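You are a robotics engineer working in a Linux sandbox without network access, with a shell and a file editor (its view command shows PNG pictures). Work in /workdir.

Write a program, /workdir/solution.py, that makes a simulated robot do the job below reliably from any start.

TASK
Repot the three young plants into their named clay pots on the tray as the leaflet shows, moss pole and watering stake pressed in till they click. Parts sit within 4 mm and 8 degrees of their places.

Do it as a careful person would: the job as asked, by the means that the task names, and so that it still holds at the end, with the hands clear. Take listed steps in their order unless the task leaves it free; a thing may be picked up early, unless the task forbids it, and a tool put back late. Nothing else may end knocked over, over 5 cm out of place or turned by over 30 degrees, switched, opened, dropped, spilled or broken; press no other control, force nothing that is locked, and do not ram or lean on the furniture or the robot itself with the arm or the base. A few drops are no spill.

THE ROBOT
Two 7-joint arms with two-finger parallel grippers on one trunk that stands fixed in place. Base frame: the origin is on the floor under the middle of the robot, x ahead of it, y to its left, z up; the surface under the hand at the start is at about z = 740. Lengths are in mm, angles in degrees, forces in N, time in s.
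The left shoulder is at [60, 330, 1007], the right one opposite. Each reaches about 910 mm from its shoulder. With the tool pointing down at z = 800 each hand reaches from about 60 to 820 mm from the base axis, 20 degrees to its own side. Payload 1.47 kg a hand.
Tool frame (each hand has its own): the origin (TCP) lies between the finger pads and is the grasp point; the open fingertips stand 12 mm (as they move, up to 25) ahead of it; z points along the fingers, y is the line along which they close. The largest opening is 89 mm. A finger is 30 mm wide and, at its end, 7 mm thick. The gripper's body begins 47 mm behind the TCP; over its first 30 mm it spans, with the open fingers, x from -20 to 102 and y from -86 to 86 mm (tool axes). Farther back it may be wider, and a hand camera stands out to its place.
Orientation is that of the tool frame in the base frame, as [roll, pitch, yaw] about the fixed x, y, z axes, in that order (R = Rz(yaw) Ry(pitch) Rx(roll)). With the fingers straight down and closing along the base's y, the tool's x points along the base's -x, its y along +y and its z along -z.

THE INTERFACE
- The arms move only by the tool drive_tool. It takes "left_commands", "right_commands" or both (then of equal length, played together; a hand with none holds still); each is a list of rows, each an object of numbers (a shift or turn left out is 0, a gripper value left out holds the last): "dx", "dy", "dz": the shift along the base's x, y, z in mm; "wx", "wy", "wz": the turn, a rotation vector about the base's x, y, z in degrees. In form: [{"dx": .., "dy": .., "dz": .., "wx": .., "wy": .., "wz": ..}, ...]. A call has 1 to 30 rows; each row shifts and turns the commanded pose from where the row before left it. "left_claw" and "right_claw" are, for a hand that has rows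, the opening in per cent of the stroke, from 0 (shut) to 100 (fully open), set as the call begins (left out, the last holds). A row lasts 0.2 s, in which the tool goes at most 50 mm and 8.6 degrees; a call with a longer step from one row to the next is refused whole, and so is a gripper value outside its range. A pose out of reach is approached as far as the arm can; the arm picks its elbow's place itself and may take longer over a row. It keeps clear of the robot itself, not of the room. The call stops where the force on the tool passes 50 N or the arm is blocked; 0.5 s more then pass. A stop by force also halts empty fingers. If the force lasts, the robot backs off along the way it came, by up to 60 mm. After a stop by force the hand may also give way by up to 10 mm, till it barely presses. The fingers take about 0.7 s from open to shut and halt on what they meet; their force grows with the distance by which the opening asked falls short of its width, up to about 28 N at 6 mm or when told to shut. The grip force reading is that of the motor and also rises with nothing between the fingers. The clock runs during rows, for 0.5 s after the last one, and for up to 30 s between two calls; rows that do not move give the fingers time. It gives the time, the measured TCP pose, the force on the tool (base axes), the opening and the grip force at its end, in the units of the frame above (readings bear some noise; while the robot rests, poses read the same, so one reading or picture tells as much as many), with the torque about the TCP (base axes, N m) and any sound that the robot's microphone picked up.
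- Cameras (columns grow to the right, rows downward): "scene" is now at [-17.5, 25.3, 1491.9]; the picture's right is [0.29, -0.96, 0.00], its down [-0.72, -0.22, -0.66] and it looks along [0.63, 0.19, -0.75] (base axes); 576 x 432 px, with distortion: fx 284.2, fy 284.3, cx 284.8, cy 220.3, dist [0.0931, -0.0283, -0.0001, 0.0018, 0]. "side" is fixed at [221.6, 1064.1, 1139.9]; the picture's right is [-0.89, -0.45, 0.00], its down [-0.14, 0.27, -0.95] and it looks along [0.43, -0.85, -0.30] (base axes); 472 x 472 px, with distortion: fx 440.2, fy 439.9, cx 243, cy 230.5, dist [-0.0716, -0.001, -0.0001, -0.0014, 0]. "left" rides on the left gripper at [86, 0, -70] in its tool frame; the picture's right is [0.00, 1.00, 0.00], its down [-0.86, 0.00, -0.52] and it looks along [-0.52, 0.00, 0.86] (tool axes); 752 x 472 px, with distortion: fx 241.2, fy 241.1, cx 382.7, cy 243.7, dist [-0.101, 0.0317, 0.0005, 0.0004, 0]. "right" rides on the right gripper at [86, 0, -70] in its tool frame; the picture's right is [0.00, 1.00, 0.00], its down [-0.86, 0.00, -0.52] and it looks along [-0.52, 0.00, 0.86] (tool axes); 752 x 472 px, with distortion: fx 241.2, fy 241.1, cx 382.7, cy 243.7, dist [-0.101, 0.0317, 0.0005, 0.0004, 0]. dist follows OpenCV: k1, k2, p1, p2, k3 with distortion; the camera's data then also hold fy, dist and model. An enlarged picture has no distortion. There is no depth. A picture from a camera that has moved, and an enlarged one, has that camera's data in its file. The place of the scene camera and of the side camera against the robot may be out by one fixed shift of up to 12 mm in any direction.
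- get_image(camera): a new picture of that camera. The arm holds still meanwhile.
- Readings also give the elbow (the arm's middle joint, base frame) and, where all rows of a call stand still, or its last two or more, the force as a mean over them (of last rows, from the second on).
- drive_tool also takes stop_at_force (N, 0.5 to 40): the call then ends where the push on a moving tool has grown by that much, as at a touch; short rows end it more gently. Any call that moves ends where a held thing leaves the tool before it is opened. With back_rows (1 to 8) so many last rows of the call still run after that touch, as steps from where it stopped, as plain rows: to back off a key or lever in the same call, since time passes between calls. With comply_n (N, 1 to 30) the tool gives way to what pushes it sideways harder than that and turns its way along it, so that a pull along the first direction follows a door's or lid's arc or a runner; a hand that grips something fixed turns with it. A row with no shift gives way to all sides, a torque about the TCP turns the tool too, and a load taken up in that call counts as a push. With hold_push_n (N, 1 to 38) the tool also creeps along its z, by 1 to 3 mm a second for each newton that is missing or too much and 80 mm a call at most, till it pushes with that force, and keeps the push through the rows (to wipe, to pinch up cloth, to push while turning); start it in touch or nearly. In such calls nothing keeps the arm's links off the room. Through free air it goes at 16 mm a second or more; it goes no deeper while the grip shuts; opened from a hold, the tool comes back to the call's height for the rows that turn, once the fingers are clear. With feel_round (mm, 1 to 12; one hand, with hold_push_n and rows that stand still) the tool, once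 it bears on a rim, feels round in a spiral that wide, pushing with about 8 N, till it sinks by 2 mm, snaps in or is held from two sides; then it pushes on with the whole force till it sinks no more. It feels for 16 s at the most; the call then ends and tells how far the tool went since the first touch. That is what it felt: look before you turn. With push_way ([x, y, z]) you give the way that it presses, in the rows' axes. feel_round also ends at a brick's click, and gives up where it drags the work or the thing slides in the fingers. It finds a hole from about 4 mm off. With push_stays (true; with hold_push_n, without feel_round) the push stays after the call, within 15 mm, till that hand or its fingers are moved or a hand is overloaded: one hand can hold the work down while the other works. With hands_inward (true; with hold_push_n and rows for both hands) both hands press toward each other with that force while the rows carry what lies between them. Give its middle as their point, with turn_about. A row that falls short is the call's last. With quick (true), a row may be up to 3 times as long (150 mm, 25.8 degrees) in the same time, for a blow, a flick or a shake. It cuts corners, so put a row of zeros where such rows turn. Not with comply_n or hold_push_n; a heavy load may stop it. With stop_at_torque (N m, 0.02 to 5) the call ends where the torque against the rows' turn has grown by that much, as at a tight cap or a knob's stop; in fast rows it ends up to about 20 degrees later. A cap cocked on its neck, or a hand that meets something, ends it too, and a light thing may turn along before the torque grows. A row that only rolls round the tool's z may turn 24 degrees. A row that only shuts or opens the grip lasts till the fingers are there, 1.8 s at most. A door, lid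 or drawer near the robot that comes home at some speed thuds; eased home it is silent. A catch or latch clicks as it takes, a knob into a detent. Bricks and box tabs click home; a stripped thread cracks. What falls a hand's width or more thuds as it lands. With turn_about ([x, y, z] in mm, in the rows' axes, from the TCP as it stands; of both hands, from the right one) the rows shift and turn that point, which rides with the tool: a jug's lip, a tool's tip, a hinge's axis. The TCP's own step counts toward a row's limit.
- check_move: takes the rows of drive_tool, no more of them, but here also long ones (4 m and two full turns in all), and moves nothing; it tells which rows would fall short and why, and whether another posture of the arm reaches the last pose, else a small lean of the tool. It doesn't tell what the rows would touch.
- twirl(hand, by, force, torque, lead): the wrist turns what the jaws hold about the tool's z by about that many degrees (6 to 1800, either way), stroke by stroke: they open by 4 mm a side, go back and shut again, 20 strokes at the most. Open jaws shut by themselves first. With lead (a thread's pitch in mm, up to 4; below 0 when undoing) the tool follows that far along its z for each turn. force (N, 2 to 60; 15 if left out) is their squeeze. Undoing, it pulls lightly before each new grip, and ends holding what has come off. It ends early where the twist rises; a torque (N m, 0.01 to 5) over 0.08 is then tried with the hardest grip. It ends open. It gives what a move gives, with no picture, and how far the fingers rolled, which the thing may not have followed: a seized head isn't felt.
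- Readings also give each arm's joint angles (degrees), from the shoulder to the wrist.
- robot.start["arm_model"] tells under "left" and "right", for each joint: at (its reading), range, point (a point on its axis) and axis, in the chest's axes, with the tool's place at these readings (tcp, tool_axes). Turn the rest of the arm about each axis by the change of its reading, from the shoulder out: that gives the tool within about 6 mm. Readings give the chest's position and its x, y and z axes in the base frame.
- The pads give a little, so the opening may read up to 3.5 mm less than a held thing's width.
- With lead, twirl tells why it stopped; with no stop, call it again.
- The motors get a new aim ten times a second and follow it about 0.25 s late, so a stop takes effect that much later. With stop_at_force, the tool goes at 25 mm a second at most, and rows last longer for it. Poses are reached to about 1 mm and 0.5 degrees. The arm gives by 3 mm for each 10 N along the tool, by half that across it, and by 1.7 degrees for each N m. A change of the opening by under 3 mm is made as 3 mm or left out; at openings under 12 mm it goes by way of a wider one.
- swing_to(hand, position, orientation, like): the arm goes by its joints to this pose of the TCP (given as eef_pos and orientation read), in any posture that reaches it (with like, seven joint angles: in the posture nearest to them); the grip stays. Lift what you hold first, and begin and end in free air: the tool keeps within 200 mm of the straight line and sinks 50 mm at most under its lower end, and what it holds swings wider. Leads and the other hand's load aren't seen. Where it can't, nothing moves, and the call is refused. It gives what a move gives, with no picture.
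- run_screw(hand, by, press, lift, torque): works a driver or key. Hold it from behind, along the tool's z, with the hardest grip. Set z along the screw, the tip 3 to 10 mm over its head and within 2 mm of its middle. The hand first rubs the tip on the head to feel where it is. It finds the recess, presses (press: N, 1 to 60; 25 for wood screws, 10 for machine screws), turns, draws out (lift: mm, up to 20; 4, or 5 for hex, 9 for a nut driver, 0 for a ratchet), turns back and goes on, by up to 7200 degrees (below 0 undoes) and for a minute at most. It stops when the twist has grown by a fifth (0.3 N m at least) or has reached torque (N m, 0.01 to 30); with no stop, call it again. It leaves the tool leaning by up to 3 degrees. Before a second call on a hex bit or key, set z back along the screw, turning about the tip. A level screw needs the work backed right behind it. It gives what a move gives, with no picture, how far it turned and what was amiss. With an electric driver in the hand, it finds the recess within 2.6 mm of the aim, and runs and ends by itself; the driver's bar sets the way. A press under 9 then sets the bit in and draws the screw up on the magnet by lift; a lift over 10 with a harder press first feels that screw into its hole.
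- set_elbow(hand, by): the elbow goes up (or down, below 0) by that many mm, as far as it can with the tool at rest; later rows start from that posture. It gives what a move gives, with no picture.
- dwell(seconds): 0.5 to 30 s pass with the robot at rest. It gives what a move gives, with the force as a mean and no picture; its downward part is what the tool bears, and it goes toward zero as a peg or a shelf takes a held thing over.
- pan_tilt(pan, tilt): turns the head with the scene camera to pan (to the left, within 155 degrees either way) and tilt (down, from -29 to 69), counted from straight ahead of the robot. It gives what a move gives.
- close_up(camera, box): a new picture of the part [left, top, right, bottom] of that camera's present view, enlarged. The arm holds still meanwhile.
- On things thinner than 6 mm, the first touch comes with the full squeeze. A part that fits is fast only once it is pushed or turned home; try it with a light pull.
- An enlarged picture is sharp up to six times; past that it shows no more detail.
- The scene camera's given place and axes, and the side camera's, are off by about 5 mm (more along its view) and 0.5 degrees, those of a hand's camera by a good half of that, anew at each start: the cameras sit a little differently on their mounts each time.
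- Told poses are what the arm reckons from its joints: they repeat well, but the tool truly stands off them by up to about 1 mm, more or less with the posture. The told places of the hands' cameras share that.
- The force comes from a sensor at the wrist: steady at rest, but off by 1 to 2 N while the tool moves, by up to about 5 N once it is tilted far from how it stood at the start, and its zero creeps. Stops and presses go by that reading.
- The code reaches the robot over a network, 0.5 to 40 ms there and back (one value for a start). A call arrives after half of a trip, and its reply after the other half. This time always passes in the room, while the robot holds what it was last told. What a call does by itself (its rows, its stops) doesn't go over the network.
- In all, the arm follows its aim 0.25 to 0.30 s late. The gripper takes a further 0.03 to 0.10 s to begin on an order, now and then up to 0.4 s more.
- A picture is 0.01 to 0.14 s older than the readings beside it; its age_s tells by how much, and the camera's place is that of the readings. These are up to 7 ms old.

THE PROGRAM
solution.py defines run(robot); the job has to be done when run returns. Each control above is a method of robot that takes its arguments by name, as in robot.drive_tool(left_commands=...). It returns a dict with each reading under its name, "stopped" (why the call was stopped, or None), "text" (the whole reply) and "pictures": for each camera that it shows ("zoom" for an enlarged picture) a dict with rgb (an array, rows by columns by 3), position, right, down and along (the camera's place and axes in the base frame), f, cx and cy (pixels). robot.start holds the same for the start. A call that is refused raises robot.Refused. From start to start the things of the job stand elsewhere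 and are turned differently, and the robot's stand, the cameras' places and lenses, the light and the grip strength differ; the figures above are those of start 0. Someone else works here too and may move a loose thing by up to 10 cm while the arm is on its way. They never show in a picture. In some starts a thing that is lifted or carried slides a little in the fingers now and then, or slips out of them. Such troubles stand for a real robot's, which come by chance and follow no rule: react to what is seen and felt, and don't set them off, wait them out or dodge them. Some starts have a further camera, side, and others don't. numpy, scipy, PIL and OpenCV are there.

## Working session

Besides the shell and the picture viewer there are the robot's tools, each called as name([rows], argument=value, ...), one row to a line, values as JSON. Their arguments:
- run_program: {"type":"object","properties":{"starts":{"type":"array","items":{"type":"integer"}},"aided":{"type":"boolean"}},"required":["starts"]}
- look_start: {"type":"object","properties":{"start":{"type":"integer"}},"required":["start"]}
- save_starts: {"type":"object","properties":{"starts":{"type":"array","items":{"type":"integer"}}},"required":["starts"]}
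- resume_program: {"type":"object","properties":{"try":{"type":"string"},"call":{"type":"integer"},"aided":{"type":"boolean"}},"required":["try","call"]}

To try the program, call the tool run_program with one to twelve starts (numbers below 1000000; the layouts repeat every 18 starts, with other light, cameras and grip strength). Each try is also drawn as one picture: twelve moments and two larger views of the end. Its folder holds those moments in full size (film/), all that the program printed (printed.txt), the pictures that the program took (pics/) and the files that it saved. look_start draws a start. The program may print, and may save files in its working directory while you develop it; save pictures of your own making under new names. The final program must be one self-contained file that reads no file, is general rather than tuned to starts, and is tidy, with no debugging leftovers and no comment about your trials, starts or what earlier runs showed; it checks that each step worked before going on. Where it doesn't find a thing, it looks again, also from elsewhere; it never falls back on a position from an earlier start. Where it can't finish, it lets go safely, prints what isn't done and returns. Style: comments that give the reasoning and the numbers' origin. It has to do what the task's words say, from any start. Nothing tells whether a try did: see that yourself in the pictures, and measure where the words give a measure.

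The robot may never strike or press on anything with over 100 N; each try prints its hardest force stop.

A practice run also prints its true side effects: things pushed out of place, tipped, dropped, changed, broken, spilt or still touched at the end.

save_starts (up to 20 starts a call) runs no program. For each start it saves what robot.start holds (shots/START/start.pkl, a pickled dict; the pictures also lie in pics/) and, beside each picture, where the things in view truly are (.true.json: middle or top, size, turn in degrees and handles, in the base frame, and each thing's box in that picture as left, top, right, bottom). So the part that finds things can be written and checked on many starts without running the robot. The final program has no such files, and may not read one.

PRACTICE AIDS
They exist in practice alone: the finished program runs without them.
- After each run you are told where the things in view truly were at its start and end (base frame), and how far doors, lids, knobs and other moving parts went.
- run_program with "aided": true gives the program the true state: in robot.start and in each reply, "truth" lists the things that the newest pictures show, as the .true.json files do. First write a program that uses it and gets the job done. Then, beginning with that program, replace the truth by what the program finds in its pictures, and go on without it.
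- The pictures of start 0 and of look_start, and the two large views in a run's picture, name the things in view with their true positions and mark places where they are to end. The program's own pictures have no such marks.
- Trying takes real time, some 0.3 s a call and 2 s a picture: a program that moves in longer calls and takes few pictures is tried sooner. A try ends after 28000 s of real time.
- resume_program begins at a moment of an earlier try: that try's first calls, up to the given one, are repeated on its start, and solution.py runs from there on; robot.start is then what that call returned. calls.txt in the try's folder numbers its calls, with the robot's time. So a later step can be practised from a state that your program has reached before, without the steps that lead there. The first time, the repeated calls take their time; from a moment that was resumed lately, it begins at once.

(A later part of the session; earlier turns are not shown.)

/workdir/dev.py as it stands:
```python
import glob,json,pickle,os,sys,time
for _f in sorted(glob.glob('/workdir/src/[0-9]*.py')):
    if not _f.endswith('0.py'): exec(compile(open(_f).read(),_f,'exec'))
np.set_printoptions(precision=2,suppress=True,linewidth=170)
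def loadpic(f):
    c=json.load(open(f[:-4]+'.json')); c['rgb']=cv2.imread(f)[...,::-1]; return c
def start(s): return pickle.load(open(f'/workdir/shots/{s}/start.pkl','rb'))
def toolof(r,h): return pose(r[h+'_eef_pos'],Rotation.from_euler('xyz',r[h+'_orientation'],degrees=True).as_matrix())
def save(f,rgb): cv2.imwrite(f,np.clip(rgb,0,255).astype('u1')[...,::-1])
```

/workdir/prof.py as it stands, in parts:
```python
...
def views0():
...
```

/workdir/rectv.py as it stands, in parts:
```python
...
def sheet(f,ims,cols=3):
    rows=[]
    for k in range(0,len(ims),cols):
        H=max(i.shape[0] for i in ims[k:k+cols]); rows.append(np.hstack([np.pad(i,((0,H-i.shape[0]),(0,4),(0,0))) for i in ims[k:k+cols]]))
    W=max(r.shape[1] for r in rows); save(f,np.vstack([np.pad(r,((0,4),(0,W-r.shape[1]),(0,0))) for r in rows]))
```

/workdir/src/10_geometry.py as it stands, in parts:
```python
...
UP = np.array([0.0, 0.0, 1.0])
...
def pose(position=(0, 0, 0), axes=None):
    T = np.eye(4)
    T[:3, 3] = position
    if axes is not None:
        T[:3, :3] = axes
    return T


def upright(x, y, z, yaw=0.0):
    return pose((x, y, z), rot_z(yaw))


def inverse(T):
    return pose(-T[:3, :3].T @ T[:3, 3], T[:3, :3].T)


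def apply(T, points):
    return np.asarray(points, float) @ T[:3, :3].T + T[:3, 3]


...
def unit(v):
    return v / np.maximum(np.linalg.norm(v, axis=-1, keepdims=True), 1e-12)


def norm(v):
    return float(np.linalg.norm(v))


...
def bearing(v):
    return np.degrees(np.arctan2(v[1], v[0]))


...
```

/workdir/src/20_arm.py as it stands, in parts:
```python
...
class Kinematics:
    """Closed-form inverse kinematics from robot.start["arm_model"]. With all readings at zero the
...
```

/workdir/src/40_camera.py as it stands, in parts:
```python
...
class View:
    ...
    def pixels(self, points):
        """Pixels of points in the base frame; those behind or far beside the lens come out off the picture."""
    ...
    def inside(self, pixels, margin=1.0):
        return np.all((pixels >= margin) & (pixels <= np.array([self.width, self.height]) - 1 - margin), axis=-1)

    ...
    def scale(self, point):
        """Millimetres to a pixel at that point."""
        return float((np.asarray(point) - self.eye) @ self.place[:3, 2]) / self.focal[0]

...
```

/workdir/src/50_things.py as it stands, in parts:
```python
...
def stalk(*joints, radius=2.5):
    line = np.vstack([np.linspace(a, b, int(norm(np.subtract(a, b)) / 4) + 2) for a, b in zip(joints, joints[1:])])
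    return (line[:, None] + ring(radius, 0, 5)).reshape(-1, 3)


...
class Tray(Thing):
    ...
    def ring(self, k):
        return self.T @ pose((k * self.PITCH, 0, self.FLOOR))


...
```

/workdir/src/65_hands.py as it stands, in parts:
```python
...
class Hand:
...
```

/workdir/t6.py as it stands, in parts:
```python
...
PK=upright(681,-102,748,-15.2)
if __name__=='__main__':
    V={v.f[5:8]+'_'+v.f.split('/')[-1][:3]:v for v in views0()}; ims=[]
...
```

```bash
cd /workdir && cat runs/010*/log.txt | cut -c1-230
```

```text
rest left t 5.6 [ 219.5  660.4 1129.6] F [ 0.  -0.1 -0.3] M [ 0.01 -0.02  0.  ] op 88.9 0.1 [ -62.  -36.   -4.  129.    3.   68. -106.]  
rest right t 9.2 [ 219.7 -659.9 1129.9] F [-0.6 -0.2  0.9] M [ 0.05 -0.05  0.04] op 88.9 0.0 [ -62.  -37.   -4.  129.    4.   68. -107.]  
--- entry terracotta pot left t 16.8 [645.3 528.5 903.5] F [ 0.   0.4 -0.1] M [-0.06  0.   -0.01] op 29.6 0.1 [ -21.   25.    2.   97.    1.   48. -100.]  
   truth terracotta pot [707.0, 539.0, 790.0] [110.0, 110.0, 101.0] yaw 10.0 tilt 0 [740.0, 841.0] | belief [707. 539. 740.] 10.0 diff [0. 0. 0.]
gripped az 0 tilt 9 camup 0 left t 23.1 [657.5 530.1 835.1] F [-0.2  0.4  0. ] M [-0.05 -0.07  0.01] op 10.6 27.6 [-21.  32.   2.  98.   0.  40. -99.]  
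lifted left t 25.8 [658.  530.1 870.6] F [ 0.1  0.3 -3. ] M [-0.07  0.15 -0.01] op 10.6 27.8 [-21.  29.   2.  96.   0.  45. -99.]  
   truth terracotta pot [707.0, 539.0, 826.0] [110.0, 110.0, 101.0] yaw 11.0 tilt 0 [775.0, 876.0] | belief [707.7 539.  775.6] 10.0 diff [-0.7 -0.  -0.6]
above left t 29.7 [707.1 291.6 874. ] F [-0.1  0.3 -2.8] M [-0.18 -0.02  0.01] op 10.6 27.8 [ 16.  42. -14.  74.  -1.  66.   6.]  
   truth terracotta pot [708.0, 342.0, 829.0] [110.0, 110.0, 101.0] yaw 91.0 tilt 0 [778.0, 880.0] | belief [707.  342.2 779.1] 90.3 diff [ 1.  -0.2 -1.1]
near left t 32.7 [707.  290.3 855.3] F [ 0.2  0.1 -2.8] M [-0.16  0.    0.  ] op 10.6 28.0 [ 16.  43. -14.  75.  -0.  64.   6.]  
seated [ 0.5 -0.8 -0.1] left t 34.9 [707.7 289.9 839. ] F [ 0.1  0.2 -1.7] M [-0.18 -0.04 -0.01] op 10.6 27.9 [ 16.  44. -14.  75.  -1.  62.   6.] stopped in row 8 (left hand): the force on the tool changed by as much as was asked
out left t 39.1 [708.  277.3 907.3] F [ 0.  -0.2  0. ] M [0.01 0.   0.  ] op 26.2 0.1 [ 17.  41. -14.  69.  -1.  72.   7.]  
   truth terracotta pot [708.0, 340.0, 794.0] [110.0, 110.0, 101.0] yaw 91.0 tilt 0 [744.0, 845.0] | belief [707.4 341.  744.3] 90.1 diff [ 0.6 -1.  -0.3]
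--- entry cream pot left t 49.4 [452.1 365.  904. ] F [-0.1  0.1  0.1] M [-0.02 -0.02  0.  ] op 30.4 0.0 [ -6. -14.   4. 145.  -9.  42. -40.]  
   truth cream pot [495.0, 410.0, 790.0] [110.0, 110.0, 101.0] yaw -89.0 tilt 0 [740.0, 841.0] | belief [495. 410. 740.] -89.0 diff [0. 0. 0.]
gripped az 134 tilt 10 camup 1 left t 54.1 [460.2 373.8 835.3] F [0.5 0.4 0.2] M [ 0.   -0.04 -0.04] op 10.6 27.9 [ -8.  -4.   4. 148. -13.  29. -37.]  
lifted left t 56.8 [460.5 373.5 869.6] F [-0.1  0.1 -2.7] M [-0.12  0.08 -0.01] op 10.6 28.5 [ -7.  -9.   4. 146. -11.  36. -39.]  
   truth cream pot [495.0, 410.0, 825.0] [110.0, 110.0, 101.0] yaw -89.0 tilt 0 [774.0, 875.0] | belief [495.1 410.1 774.4] -88.9 diff [-0.1 -0.1 -0.4]
above left t 60.5 [671.1 170.4 874.1] F [ 0.   0.3 -2.7] M [-0.15  0.09 -0.01] op 10.6 27.3 [  7.  33.  13.  88. -20.  56. -16.]  
   truth cream pot [707.0, 206.0, 829.0] [110.0, 110.0, 101.0] yaw -90.0 tilt 0 [778.0, 879.0] | belief [706.6 206.4 779. ] -89.7 diff [ 0.4 -0.4 -1. ]
near left t 61.6 [671.5 170.8 855.1] F [ 0.1  0.2 -2.8] M [-0.13  0.12  0.  ] op 10.6 27.3 [  7.  35.  13.  89. -20.  53. -16.]  
seated [-0.4 -0.4  0.5] left t 63.8 [671.2 170.  839.8] F [ 0.4  0.1 -2.3] M [-0.09  0.01 -0.03] op 10.6 28.1 [  8.  36.  12.  90. -21.  51. -16.] stopped in row 8 (left hand): the force on the tool changed by as much as was asked
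out left t 68.0 [662.3 160.8 908.8] F [0.1 0.1 0. ] M [-0.02  0.02 -0.01] op 26.2 0.1 [  8.  30.  13.  88. -18.  60. -17.]  
   truth cream pot [707.0, 205.0, 794.0] [110.0, 110.0, 101.0] yaw -90.0 tilt 0 [744.0, 845.0] | belief [706.8 205.6 744.6] -90.1 diff [ 0.2 -0.6 -0.6]
--- entry slate pot left t 81.7 [353.3 251.6 903.7] F [ 0.2  0.4 -0.5] M [-0.05  0.02 -0.02] op 30.4 0.0 [ 30. -38. -13. 162. -16.  46. 123.]  
   truth slate pot [416.0, 256.0, 790.0] [110.0, 110.0, 101.0] yaw -56.0 tilt 0 [740.0, 841.0] | belief [416. 256. 740.] -56.0 diff [0. 0. 0.]
gripped az 60 tilt 10 camup 0 left t 87.3 [365.9 252.7 835.3] F [ 0.1  0.1 -0.3] M [-0.02 -0.05 -0.02] op 10.6 27.8 [ 27. -23. -14. 166. -19.  28. 124.]  
lifted left t 90.0 [365.6 252.6 869.4] F [ 0.1  0.3 -3.2] M [-0.05  0.14  0.  ] op 10.6 28.1 [ 28. -30. -14. 164. -18.  37. 123.]  
   truth slate pot [415.0, 256.0, 824.0] [110.0, 110.0, 101.0] yaw -56.0 tilt 1 [773.0, 875.0] | belief [415.5 256.1 774. ] -56.0 diff [-0.5 -0.1 -1. ]
above left t 93.5 [663.9  96.4 873.6] F [ 0.   0.4 -3.1] M [0.01 0.12 0.  ] op 10.6 28.4 [ 34.  34. -16.  90.  14.  48.  72.]  
   truth slate pot [707.0, 72.0, 828.0] [110.0, 110.0, 101.0] yaw -90.0 tilt 1 [776.0, 879.0] | belief [706.9  71.1 778.1] -90.2 diff [ 0.1  0.9 -2.1]
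near left t 96.5 [664.1  96.2 855.6] F [ 0.2  0.1 -3.2] M [0.05 0.13 0.  ] op 10.6 27.7 [ 34.  35. -16.  91.  15.  46.  72.]  
seated [-0.3  0.3  0.8] left t 98.6 [663.3  96.6 840.1] F [-0.1  0.2 -2. ] M [ 0.02  0.07 -0.01] op 10.6 27.9 [ 34.  36. -16.  93.  16.  43.  71.] stopped in row 8 (left hand): the force on the tool changed by as much as was asked
out left t 103.0 [652.2 103.  909.4] F [ 0.2  0.1 -0.2] M [-0.02  0.03  0.  ] op 26.2 0.2 [ 35.  28. -17.  93.  13.  50.  73.]  
   truth slate pot [706.0, 72.0, 794.0] [110.0, 110.0, 101.0] yaw -90.0 tilt 0 [744.0, 845.0] | belief [707.2  71.1 745.1] -89.9 diff [-1.2  0.9 -1.1]
--- entry drain disc left t 111.9 [494.  524.5 855.7] F [0.1 0.  0.1] M [0.   0.01 0.  ] op 32.3 0.1 [-12.  10. -12. 125.   3.  46. -33.]  
   truth drain disc [494.0, 525.0, 755.0] [56.0, 56.0, 31.0] yaw 143.0 tilt 0 [740.0, 771.0] | belief [494. 525. 740.] 143.0 diff [0. 0. 0.]
gripped az 29 tilt 0 camup 0 left t 117.7 [494.1 524.7 785.3] F [0.2 0.1 0. ] M [-0.01  0.02  0.  ] op 12.2 27.2 [-13.  18. -11. 127.   6.  35. -36.]  
lifted left t 120.3 [493.5 524.9 820.6] F [ 0.3  0.  -0.4] M [0.01 0.04 0.  ] op 12.2 28.3 [-12.  14. -12. 126.   4.  40. -34.]  
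   truth drain disc [494.0, 526.0, 791.0] [56.0, 56.0, 31.0] yaw 143.0 tilt 0 [775.0, 807.0] | belief [493.5 525.2 775.3] 143.0 diff [ 0.5  0.8 -0.3]
above left t 123.8 [708.5 339.8 906.8] F [ 0.1  0.  -0.3] M [0.   0.   0.01] op 12.2 27.8 [ 2. 39. -5. 72.  3. 70. -3.]  
   truth drain disc [708.0, 340.0, 877.0] [56.0, 56.0, 31.0] yaw 150.0 tilt 0 [861.0, 892.0] | belief [708.4 340.1 861.5] 149.9 diff [-0.4 -0.1 -0.5]
near left t 125.5 [708.1 339.8 833.2] F [ 0.2  0.  -0.3] M [0.01 0.03 0.  ] op 12.2 27.6 [ 2. 43. -5. 77.  4. 60. -3.]  
seated [0.6 0.3 0. ] left t 127.1 [708.7 340.  817.3] F [ 0.2  0.  -0.1] M [0.   0.03 0.  ] op 12.2 27.6 [ 2. 44. -5. 78.  4. 58. -3.]  
out left t 131.3 [708.6 339.8 886.8] F [ 0.1  0.  -0.4] M [0.   0.02 0.  ] op 18.6 0.0 [ 2. 40. -5. 74.  3. 67. -2.]  
   truth drain disc [709.0, 341.0, 764.0] [56.0, 56.0, 31.0] yaw 152.0 tilt 0 [749.0, 780.0] | belief [708.6 340.3 752. ] 150.4 diff [ 0.4  0.7 -3. ]
--- entry drain disc left t 140.8 [566.8 210.3 855.7] F [ 0.2  0.2 -0.2] M [-0.04  0.03  0.  ] op 31.9 0.0 [   8.   17.    6.  114.   -3.   49. -120.]  
   truth drain disc [567.0, 211.0, 755.0] [56.0, 56.0, 31.0] yaw 15.0 tilt 0 [740.0, 771.0] | belief [567. 211. 740.] 15.0 diff [0. 0. 0.]
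gripped az -149 tilt 0 camup 1 left t 147.3 [566.9 211.1 784.7] F [ 0.4  0.  -0.4] M [0.   0.06 0.01] op 12.2 27.9 [   8.   25.    6.  116.   -4.   39. -120.]  
lifted left t 150.0 [567.  210.5 820.1] F [ 0.5  0.1 -0.3] M [-0.03  0.06  0.01] op 12.2 27.9 [   8.   21.    6.  116.   -4.   44. -119.]  
   truth drain disc [567.0, 210.0, 791.0] [56.0, 56.0, 31.0] yaw 15.0 tilt 1 [775.0, 807.0] | belief [567.4 210.9 775.4] 15.0 diff [-0.4 -0.9 -0.4]
above left t 152.8 [707.4 205.4 907. ] F [ 0.1  0.  -0.4] M [0.   0.01 0.01] op 12.2 27.9 [   8.   42.    4.   67.   -3.   71. -108.]  
   truth drain disc [707.0, 205.0, 878.0] [56.0, 56.0, 31.0] yaw 30.0 tilt 0 [862.0, 893.0] | belief [707.5 205.3 862.3] 29.9 diff [-0.5 -0.3 -0.3]
near left t 156.5 [706.1 205.4 833. ] F [ 0.3  0.1 -0.4] M [-0.01  0.05  0.01] op 12.2 28.1 [   8.   45.    4.   73.   -3.   62. -108.]  
seated [ 0.4  0.  -0.1] left t 158.0 [707.3 205.1 816.6] F [ 0.4  0.  -0.4] M [0.01 0.04 0.  ] op 12.2 27.6 [   9.   47.    2.   74.   -2.   60. -108.]  
out left t 162.2 [707.1 205.3 886.9] F [ 0.4 -0.1 -0.5] M [0.02 0.05 0.01] op 18.6 0.0 [   9.   42.    3.   69.   -2.   68. -108.]  
   truth drain disc [707.0, 204.0, 764.0] [56.0, 56.0, 31.0] yaw 32.0 tilt 0 [749.0, 780.0] | belief [707.5 204.9 751.9] 30.4 diff [-0.5 -0.9 -2.9]
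--- entry drain disc left t 170.6 [441.9 129.7 854.5] F [ 0.1  0.2 -0.4] M [-0.03  0.01  0.  ] op 31.9 0.0 [ -1.  -2.  29. 142.   3.  32.  -6.]  
   truth drain disc [453.0, 123.0, 755.0] [56.0, 56.0, 31.0] yaw 149.0 tilt 0 [740.0, 771.0] | belief [453. 123. 740.] 149.0 diff [0. 0. 0.]
gripped az -179 tilt 8 camup 1 left t 177.1 [450.3 124.7 785. ] F [ 0.3  0.  -0.6] M [-0.01  0.04  0.  ] op 12.2 28.0 [  1.  11.  25. 142. -12.  20.   5.]  
lifted left t 179.8 [449.3 124.5 819.9] F [ 0.4  0.  -0.7] M [-0.01  0.05  0.01] op 12.2 27.8 [ -1.   5.  28. 142.  -5.  26.   0.]  
   truth drain disc [452.0, 124.0, 791.0] [56.0, 56.0, 31.0] yaw 149.0 tilt 0 [775.0, 806.0] | belief [452.  122.8 774.9] 149.5 diff [-0.   1.2  0.1]
above left t 183.4 [703.9  74.5 907.5] F [ 0.3  0.3 -0.7] M [-0.05  0.03 -0.01] op 12.2 28.0 [  6.  45.  24.  68. -18.  63.  -0.]  
   truth drain disc [706.0, 74.0, 878.0] [56.0, 56.0, 31.0] yaw 150.0 tilt 0 [862.0, 893.0] | belief [706.5  72.9 862.5] 150.0 diff [-0.5  1.1 -0.5]
near left t 187.1 [703.6  73.4 832.9] F [ 0.5  0.2 -0.7] M [-0.05  0.07  0.  ] op 12.2 28.5 [  7.  49.  22.  73. -19.  54.   1.]  
seated [ 0.1  0.1 -0.3] left t 188.6 [703.4  73.8 816.7] F [ 0.4  0.4 -0.7] M [-0.06  0.05 -0.01] op 12.2 27.8 [  7.  50.  22.  74. -19.  52.   1.]  
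out left t 192.8 [694.3  78.8 885.9] F [ 0.3  0.2 -0.3] M [-0.04  0.04  0.  ] op 18.6 0.0 [  6.  43.  23.  74. -17.  58.   0.]  
   truth drain disc [706.0, 74.0, 764.0] [56.0, 56.0, 31.0] yaw 149.0 tilt 0 [749.0, 780.0] | belief [706.1  72.3 751.7] 149.9 diff [-0.1  1.7 -2.7]
--- entry elephant ear left t 204.2 [543.2 -68.6 892.5] F [ 0.7  0.9 -0.6] M [-0.11  0.01 -0.12] op 47.5 0.0 [ 32.  30.  -6. 126. -42. -41.  21.]  
   truth elephant ear [583.0, -123.0, 872.0] [82.0, 100.0, 249.0] yaw 5.0 tilt 0 [748.0, 997.0] | belief [ 582.2 -113.8  748. ] 5.0 diff [0. 0. 0.]
gripped az -59 tilt 60 camup 1 left t 209.7 [ 578.9 -118.2  858.2] F [1.9 1.6 1. ] M [ 0.01 -0.23 -0.12] op 20.1 28.0 [ 33.  42.  -4. 111. -38. -38.  21.]  
lifted left t 213.0 [ 578.5 -118.2  962.5] F [ 0.5  0.8 -2.6] M [-0.12  0.   -0.1 ] op 20.1 27.8 [ 22.  29.   8. 110. -56. -25.  36.]  
   truth elephant ear [586.0, -121.0, 978.0] [82.0, 100.0, 249.0] yaw 9.0 tilt 3 [851.0, 1106.0] | belief [ 581.1 -114.3  852.3] 5.0 diff [ 3.5  2.4 -1.3]
above left t 216.3 [703.9  66.9 972.4] F [ 0.5  0.9 -2.8] M [-0.13 -0.04 -0.11] op 20.1 28.2 [ -3.  32.  13. 100. -79. -23.  54.]  
   truth elephant ear [712.0, 66.0, 988.0] [82.0, 100.0, 249.0] yaw 24.0 tilt 3 [861.0, 1115.0] | belief [705.6  72.4 862.2] 20.2 diff [ 2.7  2.  -1.2]
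near left t 220.0 [704.2  67.  904. ] F [ 0.5  0.7 -2.8] M [-0.12 -0.05 -0.1 ] op 20.1 27.9 [  6.  38.   4. 106. -55. -31.  31.]  
seated [ 0.8 -0.1 -1.2] left t 223.5 [704.7  66.8 867. ] F [0.5 1.  0.2] M [-0.03 -0.09 -0.1 ] op 20.1 28.2 [  9.  43.   1. 106. -48. -36.  25.]  
out left t 227.9 [656.5 105.8 899.3] F [ 0.4  0.9 -0.9] M [-0.12 -0.06 -0.11] op 44.1 0.1 [  6.  32.  -1. 120. -51. -40.  24.]  
   truth elephant ear [710.0, 61.0, 881.0] [82.0, 100.0, 249.0] yaw 24.0 tilt 0 [757.0, 1006.0] | belief [707.3  71.9 756.8] 19.8 diff [-1.1 -2.5  0.2]
--- entry money tree left t 237.8 [ 622.6 -102.5  881.8] F [-0.2  0.6 -0.6] M [-0.02 -0.1  -0.07] op 47.9 0.1 [  22.   44.   35.   96. -113.   65.  126.]  
   truth money tree [697.0, -113.0, 856.0] [104.0, 102.0, 217.0] yaw 5.0 tilt 0 [748.0, 965.0] | belief [ 697.2 -103.8  748. ] 5.0 diff [-1.  0.  0.]
gripped az 0 tilt 68 camup 1 left t 242.4 [687.2 -97.  855.9] F [ 0.2  1.1 -1. ] M [-0.05 -0.16 -0.09] op 18.6 27.5 [  22.   53.   32.   84. -117.   60.  122.]  
lifted left t 245.7 [687.5 -96.8 960.5] F [ 0.2  0.7 -3. ] M [-0.01 -0.13 -0.08] op 18.6 28.2 [  18.   44.   36.   85. -109.   59.  112.]  
   truth money tree [698.0, -114.0, 961.0] [104.0, 102.0, 217.0] yaw 5.0 tilt 0 [852.0, 1070.0] | belief [ 697.1 -103.5  852.6] 4.6 diff [ 0.1 -1.3 -0.6]
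above left t 251.2 [714.  215.4 971.1] F [ 0.7  0.7 -2.1] M [-0.03  0.03 -0.07] op 18.6 27.9 [-47.  94. 102.  70. -34.  73. -72.]  
   truth money tree [697.0, 208.0, 972.0] [104.0, 102.0, 217.0] yaw -89.0 tilt 0 [863.0, 1080.0] | belief [706.1 206.  863.2] -89.8 diff [ 0.1  2.2 -0.2]
near left t 254.9 [714.9 214.4 902.3] F [ 0.7  0.7 -2.1] M [-0.03  0.02 -0.06] op 18.6 27.9 [-47.  99.  97.  70. -35.  71. -77.]  
seated [ 0.5 -0.4 -1.3] left t 258.6 [715.2 214.  864.6] F [0.6 0.5 0.2] M [-0.04  0.02 -0.05] op 18.6 28.0 [-47. 102.  96.  70. -38.  70. -79.] stopped in row 15 (left hand): the force on the tool changed by as much as was asked;
out left t 263.0 [715.5 278.4 891.3] F [ 1.   0.7 -0.3] M [-0.06  0.06 -0.1 ] op 43.7 0.1 [-50.  98.  98.  64. -34.  78. -82.]  
   truth money tree [697.0, 206.0, 865.0] [104.0, 102.0, 217.0] yaw -89.0 tilt 0 [757.0, 974.0] | belief [707.1 204.6 756.7] -89.8 diff [-0.9  1.6  0.3]
--- entry monstera right t 279.5 [735.8 -86.8 869.1] F [1.1 0.2 3.7] M [ 0.09  0.58 -0.06] op 48.6 0.0 [  21.   39.    9.  100. -127.   49.  143.]  
   truth monstera [811.0, -101.0, 861.0] [87.0, 100.0, 225.0] yaw 6.0 tilt 0 [748.0, 973.0] | belief [811.2 -91.8 748. ] 5.0 diff [-1.2 -0.   0. ]
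gripped az -14 tilt 74 camup 1 right t 286.0 [802.2 -98.4 851.4] F [ 0.8 -0.1  3.7] M [ 0.07  0.53 -0.08] op 23.2 27.6 [  18.   51.    8.   84. -128.   44.  140.]  
lifted right t 289.3 [801.9 -97.9 956.2] F [0.9 0.6 1.7] M [ 0.06  0.56 -0.11] op 23.2 28.0 [  16.   40.    9.   86. -119.   39.  128.]  
   truth monstera [811.0, -96.0, 968.0] [87.0, 100.0, 225.0] yaw -12.0 tilt 5 [851.0, 1085.0] | belief [810.9 -92.3 852.7] 4.9 diff [ 2.   5.3 -1.7]
above right t 293.6 [389.6  29.4 883.4] F [0.1 0.9 1.6] M [ 0.31  0.38 -0.1 ] op 23.2 28.1 [ 54.  40.  25. 100. -68. 107. 148.]  
   truth monstera [397.0, 25.0, 895.0] [87.0, 100.0, 225.0] yaw -47.0 tilt 5 [778.0, 1012.0] | belief [400.4  29.3 780. ] -30.0 diff [ 3.4  2.  -2. ]
near right t 296.4 [389.2  30.5 879.7] F [-0.1  1.   1.4] M [ 0.29  0.35 -0.09] op 23.2 28.1 [ 54.  40.  25. 100. -69. 107. 149.]  
seated [ 0.7 -0.3 -0.5] right t 299.9 [389.6  29.5 842.9] F [0.7 1.3 3.2] M [ 0.38  0.26 -0.07] op 23.2 28.0 [ 55.  45.  24.  99. -69. 106. 152.] stopped in row 15 (right hand): the force on the tool changed by as much as was aske
Traceback (most recent call last):
  File "solution.py", line 1251, in run
    try: job.work()
         ~~~~~~~~^^
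  File "solution.py", line 1194, in work
    self.bring(bench.plants[k], upright(*bench.pots[k].at + (Pot.FLOOR + Disc.THICK) * UP, yaw_of(bench.tray.T) + 110 * (k == 2)))
    ~~~~~~~~~~^^^^^^^^^^^^^^^^^^^^^^^^^^^^^^^^^^^^^^^^^^^^^^^^^^^^^^^^^^^^^^^^^^^^^^^^^^^^^^^^^^^^^^^^^^^^^^^^^^^^^^^^^^^^^^^^^^^^
  File "solution.py", line 1182, in bring
    self.put(move, final)
    ~~~~~~~~^^^^^^^^^^^^^
  File "solution.py", line 1169, in put
    hand.glide(out)
    ~~~~~~~~~~^^^^^
  File "solution.py", line 885, in glide
    self.follow([Leg(self.tool, goal)], pace, **options)
    ~~~~~~~~~~~^^^^^^^^^^^^^^^^^^^^^^^^^^^^^^^^^^^^^^^^^
  File "solution.py", line 882, in follow
    raise Trouble(f"the {self.name} arm fell short")
<run_path>.Trouble: the right arm fell short
```

View /workdir/runs/010_start2/film.png

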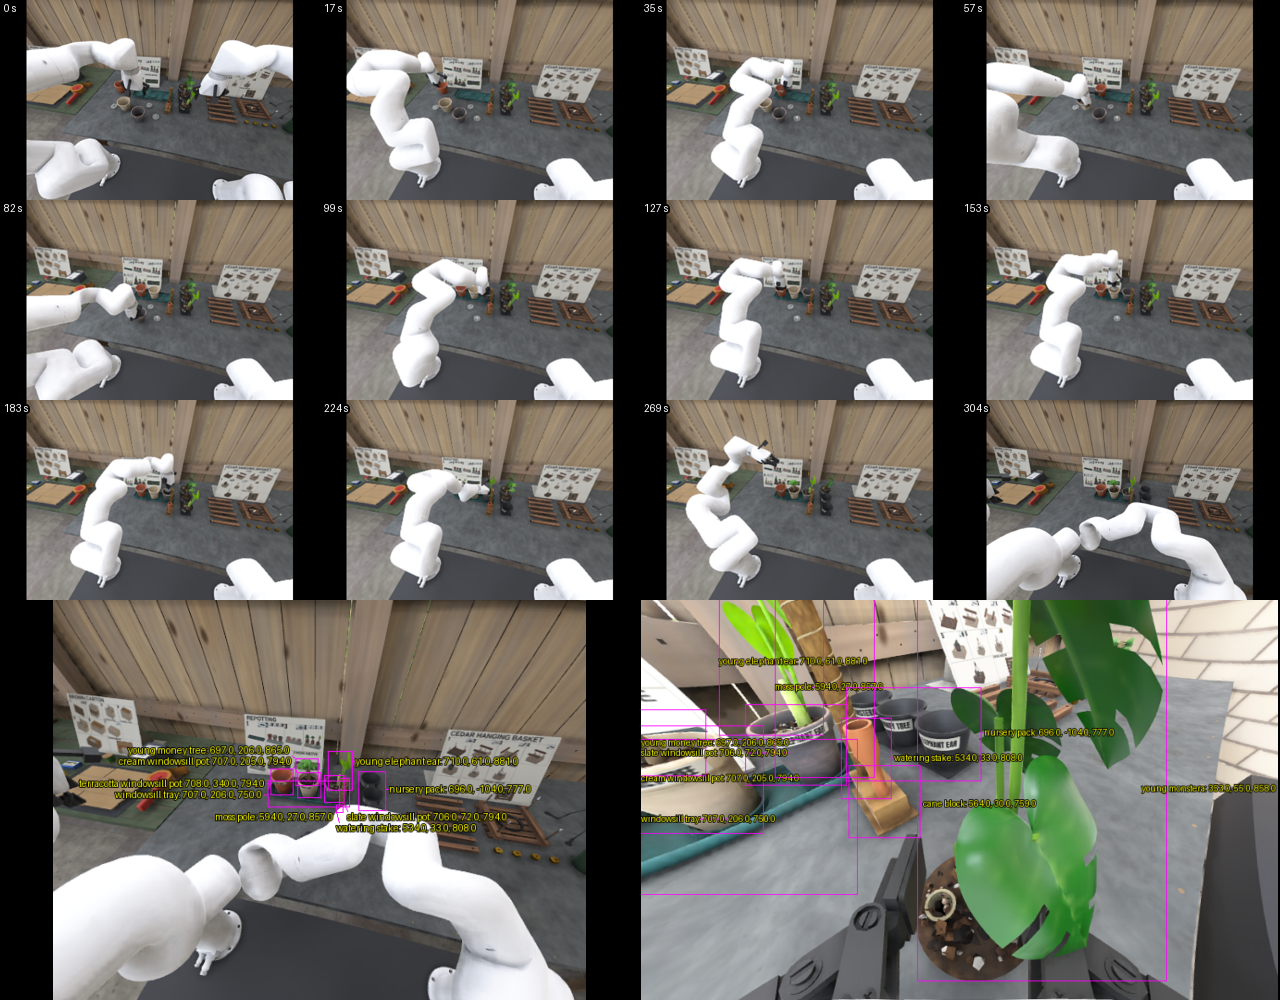

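```bash
cd /workdir && cat > sh.py <<'EOF'
from rectv import *
def load(run): return pickle.load(open(glob.glob(f'runs/{run}*/data.pkl')[0],'rb'))
if __name__=='__main__':
    D=load(sys.argv[1])
    if len(sys.argv)==2:
        print([(i,d['tag'],d['cam'][0],d['thing']) for i,d in enumerate(D['data'])])
    else:
        ims=[]
        for i in sys.argv[2:]:
            d=D['data'][int(i)]; im=np.ascontiguousarray(d['pic']['rgb']).copy(); cv2.putText(im,f"{i} {d['tag']}",(5,18),0,.6,(255,255,0),2); ims.append(im)
        sheet('a.png',ims,2)
EOF
python3 sh.py 010; tail -12 runs/010*/calls.txt | cut -c1-400
```

```text
[(0, 'scene', 's', None), (1, 'entry', 'l', 3), (2, 'lifted', 'l', 3), (3, 'above', 'l', 3), (4, 'out', 'l', 3), (5, 'entry', 'l', 4), (6, 'lifted', 'l', 4), (7, 'above', 'l', 4), (8, 'out', 'l', 4), (9, 'entry', 'l', 5), (10, 'lifted', 'l', 5), (11, 'above', 'l', 5), (12, 'out', 'l', 5), (13, 'entry', 'l', 6), (14, 'lifted', 'l', 6), (15, 'above', 'l', 6), (16, 'out', 'l', 6), (17, 'entry', 'l', 7), (18, 'lifted', 'l', 7), (19, 'above', 'l', 7), (20, 'out', 'l', 7), (21, 'entry', 'l', 8), (22, 'lifted', 'l', 8), (23, 'above', 'l', 8), (24, 'out', 'l', 8), (25, 'entry', 'l', 11), (26, 'lifted', 'l', 11), (27, 'above', 'l', 11), (28, 'above', 's', 11), (29, 'out', 'l', 11), (30, 'entry', 'l', 10), (31, 'lifted', 'l', 10), (32, 'above', 'l', 10), (33, 'above', 's', 10), (34, 'out', 'l', 10), (35, 'entry', 'r', 9), (36, 'lifted', 'r', 9), (37, 'above', 'r', 9), (38, 'above', 's', 9)]
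184 289.3 s drive_tool
185 289.3 s get_image
186 293.6 s drive_tool
187 293.6 s get_image
188 293.6 s close_up
189 294.6 s drive_tool
190 295.5 s drive_tool
191 296.4 s drive_tool
192 299.9 s drive_tool
193 301.1 s drive_tool
194 302.8 s drive_tool
195 303.9 s drive_tool
```

```bash
cd /workdir && python3 sh.py 010 25 26 30 31 35 36
```

```text
(no output)
```

View /workdir/a.png

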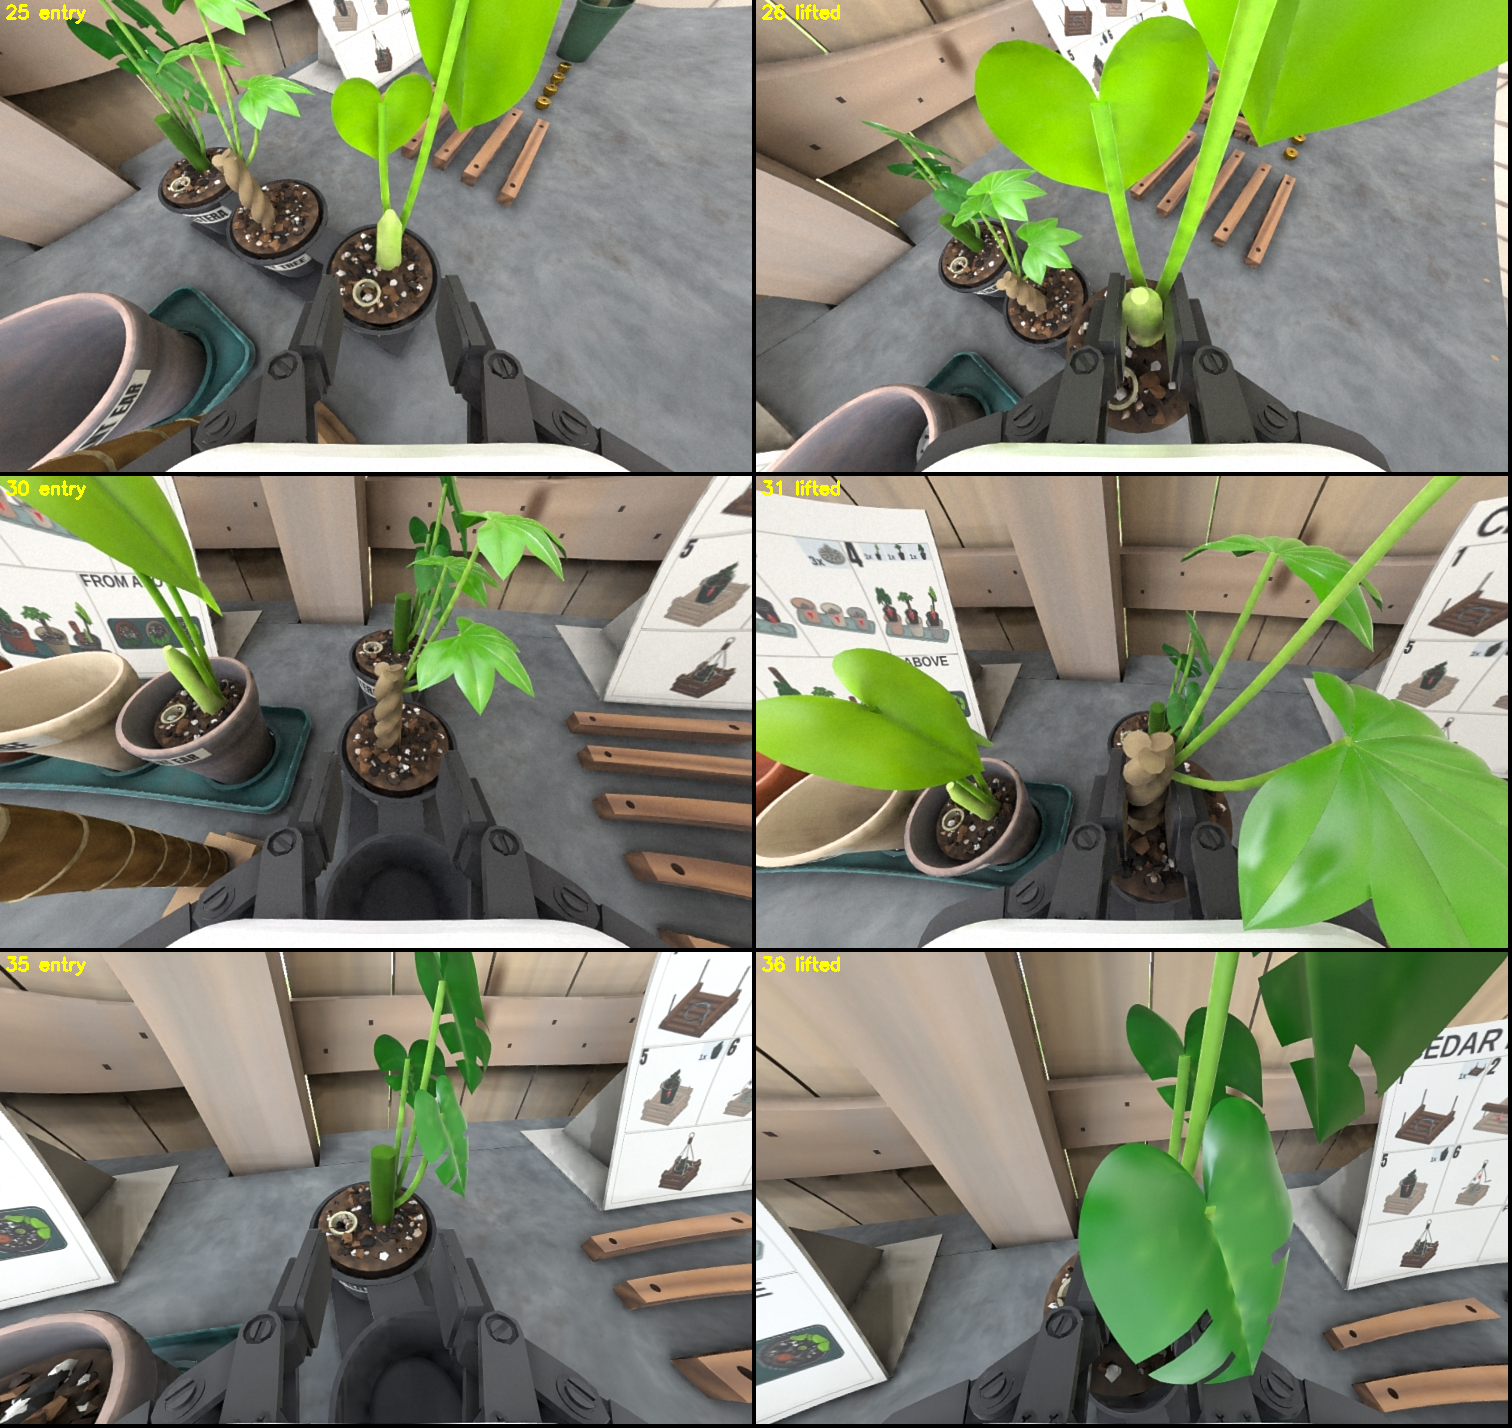

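```bash
cd /workdir && cat t6.py; cat > t11.py <<'EOF'
from prof import *
from rectv import *
from t4 import cal
from sh import load
V=views0()
T=upright(790,-140,748,-15)@pose((0,9.2,0)); c=apply(T,(0,-8,110))
L=[]
for v in V:
    if 0<v.scale(c)<1.3 and v.inside(v.pixels(c),20):
        e=apply(inverse(T),v.eye)-(0,-8,110); L.append((round(bearing(e)),round(np.degrees(np.arcsin(e[2]/norm(e)))),round(v.scale(c),2),v.f[5:8]+v.f[-13:-4]))
print(sorted(L))
h=Hand.__new__(Hand); s=start(0); K=Kinematics(s['arm_model']['left'],np.array(s['chest position'])); print(K.upper,K.fore,K.hand,K.stretch,K.limits)
EOF
python3 t11.py
```

```text
from dev import *
from prof import views0
from carve import green
SPEC={
'ear':dict(stem=(0,-12),leaves=[((-11,-46,209),(-2,-13,-39),(28,-9,0)),((22,-33,168),(4,-12,-32),(18,9,0))],stalks=[[(-2,-17,72),(-8,-27,140),(-9,-32,212)],[(3,-17,72),(14,-25,140),(20,-25,190)]]),
'money':dict(stem=(0,8),leaves=[((0,-37,210),(0,-23,-3),(23,0,0)),((-27,-24,177),(-16,-14,-5),(15,-18,0)),((28,-23,187),(17,-14,-5),(15,18,0))],stalks=[[(0,3,120),(0,-8,160),(0,-20,210)],[(-4,3,120),(-17,-8,155),(-22,-17,180)],[(4,3,120),(14,-7,160),(20,-15,190)]]),
'monstera':dict(stem=(0,-8),leaves=[((0,-37,195),(0,-14,-29),(26,0,0)),((-31,-27,152),(-5,-13,-24),(12,-16,0)),((28,-28,165),(7,-14,-29),(14,16,0))],stalks=[[(-3,-12,72),(-20,-18,135),(-26,-18,165)],[(3,-12,72),(20,-18,135),(24,-18,185)],[(0,-13,72),(0,-23,140),(0,-26,205)]])}
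PK=upright(681,-102,748,-15.2)
if __name__=='__main__':
    V={v.f[5:8]+'_'+v.f.split('/')[-1][:3]:v for v in views0()}; ims=[]
    for key in ('007_032','007_041','007_060','007_070','007_050','007_039'):
        v=V[key]; im=cv2.resize(v.rgb,None,fx=1.5,fy=1.5); allp=[]
        for (n,s),cx in zip(SPEC.items(),(-115,0,115)):
            T=PK@pose((cx,0,0))
            P=[np.array(m)+ring(1,0,30)[:,:1]*a+ring(1,0,30)[:,1:2]*b for m,a,b in s['leaves']]+[stalk(*j,radius=0)[::5] for j in s['stalks']]+[ring(8,135,12,s['stem']),ring(8,72,12,s['stem']),ring(41,68),ring(10.5,72,14,(0,22))]
            for u,w in v.pixels(apply(T,np.vstack(P)))*1.5+.25: cv2.circle(im,(int(u),int(w)),1,(255,0,255),-1); allp.append((u,w))
        c=np.clip(np.mean(allp,0),[330,350],[1128-330,708-350]).astype(int); ims.append(im[c[1]-350:c[1]+350,c[0]-330:c[0]+330])
    save('a.png',np.vstack([np.hstack(ims[:3]),np.hstack(ims[3:])]))
[(-171, 51, np.float64(0.28), '003/035_zoom'), (-170, 48, np.float64(0.63), '007/054_zoom'), (-170, 48, np.float64(0.73), '007/053_zoom'), (-168, 18, np.float64(0.58), '007/027_zoom'), (-168, 18, np.float64(0.75), '007/026_zoom'), (-168, 18, np.float64(1.08), '007/025_zoom'), (-146, 19, np.float64(0.6), '007/032_zoom'), (-146, 19, np.float64(0.73), '007/031_zoom'), (-146, 19, np.float64(0.96), '007/030_zoom'), (-141, 52, np.float64(0.65), '007/050_zoom'), (-141, 52, np.float64(0.68), '007/049_zoom'), (-141, 52, np.float64(0.76), '007/048_zoom'), (-123, 21, np.float64(0.61), '007/037_zoom'), (-123, 21, np.float64(0.66), '007/036_zoom'), (-109, 51, np.float64(0.6), '007/044_zoom'), (-109, 51, np.float64(0.65), '007/045_zoom'), (-99, 24, np.float64(0.56), '007/040_zoom'), (-99, 24, np.float64(0.62), '007/041_zoom'), (122, 25, np.float64(0.61), '007/060_zoom'), (122, 25,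 np.float64(0.64), '007/059_zoom'), (131, 51, np.float64(0.64), '007/075_zoom'), (131, 51, np.float64(0.65), '007/074_zoom'), (146, 23, np.float64(0.6), '007/065_zoom'), (146, 23, np.float64(0.71), '007/064_zoom'), (146, 23, np.float64(0.92), '007/063_zoom'), (161, 54, np.float64(0.64), '007/079_zoom'), (161, 54, np.float64(0.7), '007/078_zoom'), (169, 26, np.float64(0.59), '007/070_zoom'), (169, 26, np.float64(0.74), '007/069_zoom'), (169, 26, np.float64(1.01), '007/068_zoom')]
[ 52.47  -0.   293.01] [-77.54   0.   342.46] [-76.16   0.   246.83] 648.7980199457743 [[-175.  175.]
 [-116.  118.]
 [-175.  175.]
 [  -3.  181.]
 [-175.  175.]
 [ -95.  178.]
 [-175.  175.]]
```

```bash
cd /workdir && cat > t12.py <<'EOF'
from prof import *
from rectv import *
import importlib
V={v.f[5:8]+'/'+v.f.split('/')[-1][:3]:v for v in views0()}
PK=upright(681,-102,748,-15.2)
def crop(v,T,c,ra,rb,S,pts=None):
    c=apply(T,c); d=unit(c-v.eye); a=unit(np.cross(d,UP)); b=np.cross(a,d)
    g=np.stack(np.meshgrid(np.arange(*ra,1/S),np.arange(rb[1],rb[0],-1/S)),-1); P=c+g[...,:1]*a+g[...,1:]*b
    im=cv2.remap(v.rgb,v.pixels(P).astype('f4'),None,cv2.INTER_CUBIC)
    if pts is not None:
        p=apply(T,pts); r=p-v.eye; q=v.eye+r*(((c-v.eye)@d)/(r@d))[:,None]-c
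        for x,y in zip((q@a-ra[0])*S,(rb[1]-q@b)*S): cv2.circle(im,(int(x*16),int(y*16)),16,(255,0,255),-1,cv2.LINE_AA,4)
    return im
if __name__=='__main__':
    k=int(sys.argv[1]); from t6 import SPEC
    s=list(SPEC.values())[k]; T=PK@pose(((k-1)*115,0,0))
    P=np.vstack([np.array(m)+ring(1,0,30)[:,:1]*a+ring(1,0,30)[:,1:2]*b for m,a,b in s['leaves']]+[stalk(*j,radius=0)[::5] for j in s['stalks']]+[ring(8.5,135,12,s['stem']),ring(8.5,72,12,s['stem']),ring(41,68),ring(10.5,72,14,(0,22))])
    ims=[]
    for key in sys.argv[2:]:
        im=crop(V[key],T,(0,-15,140),(-62,62),(-95,105),3.6,P); e=apply(inverse(T),V[key].eye)-(0,-8,110)
        cv2.putText(im,f'{key} az{bearing(e):.0f}',(3,15),0,.55,(255,255,0),2); ims.append(im)
    sheet('a.png',ims,3)
EOF
python3 t12.py 2 007/027 007/032 007/040 007/060 007/065 007/070
```

```text
(no output)
```

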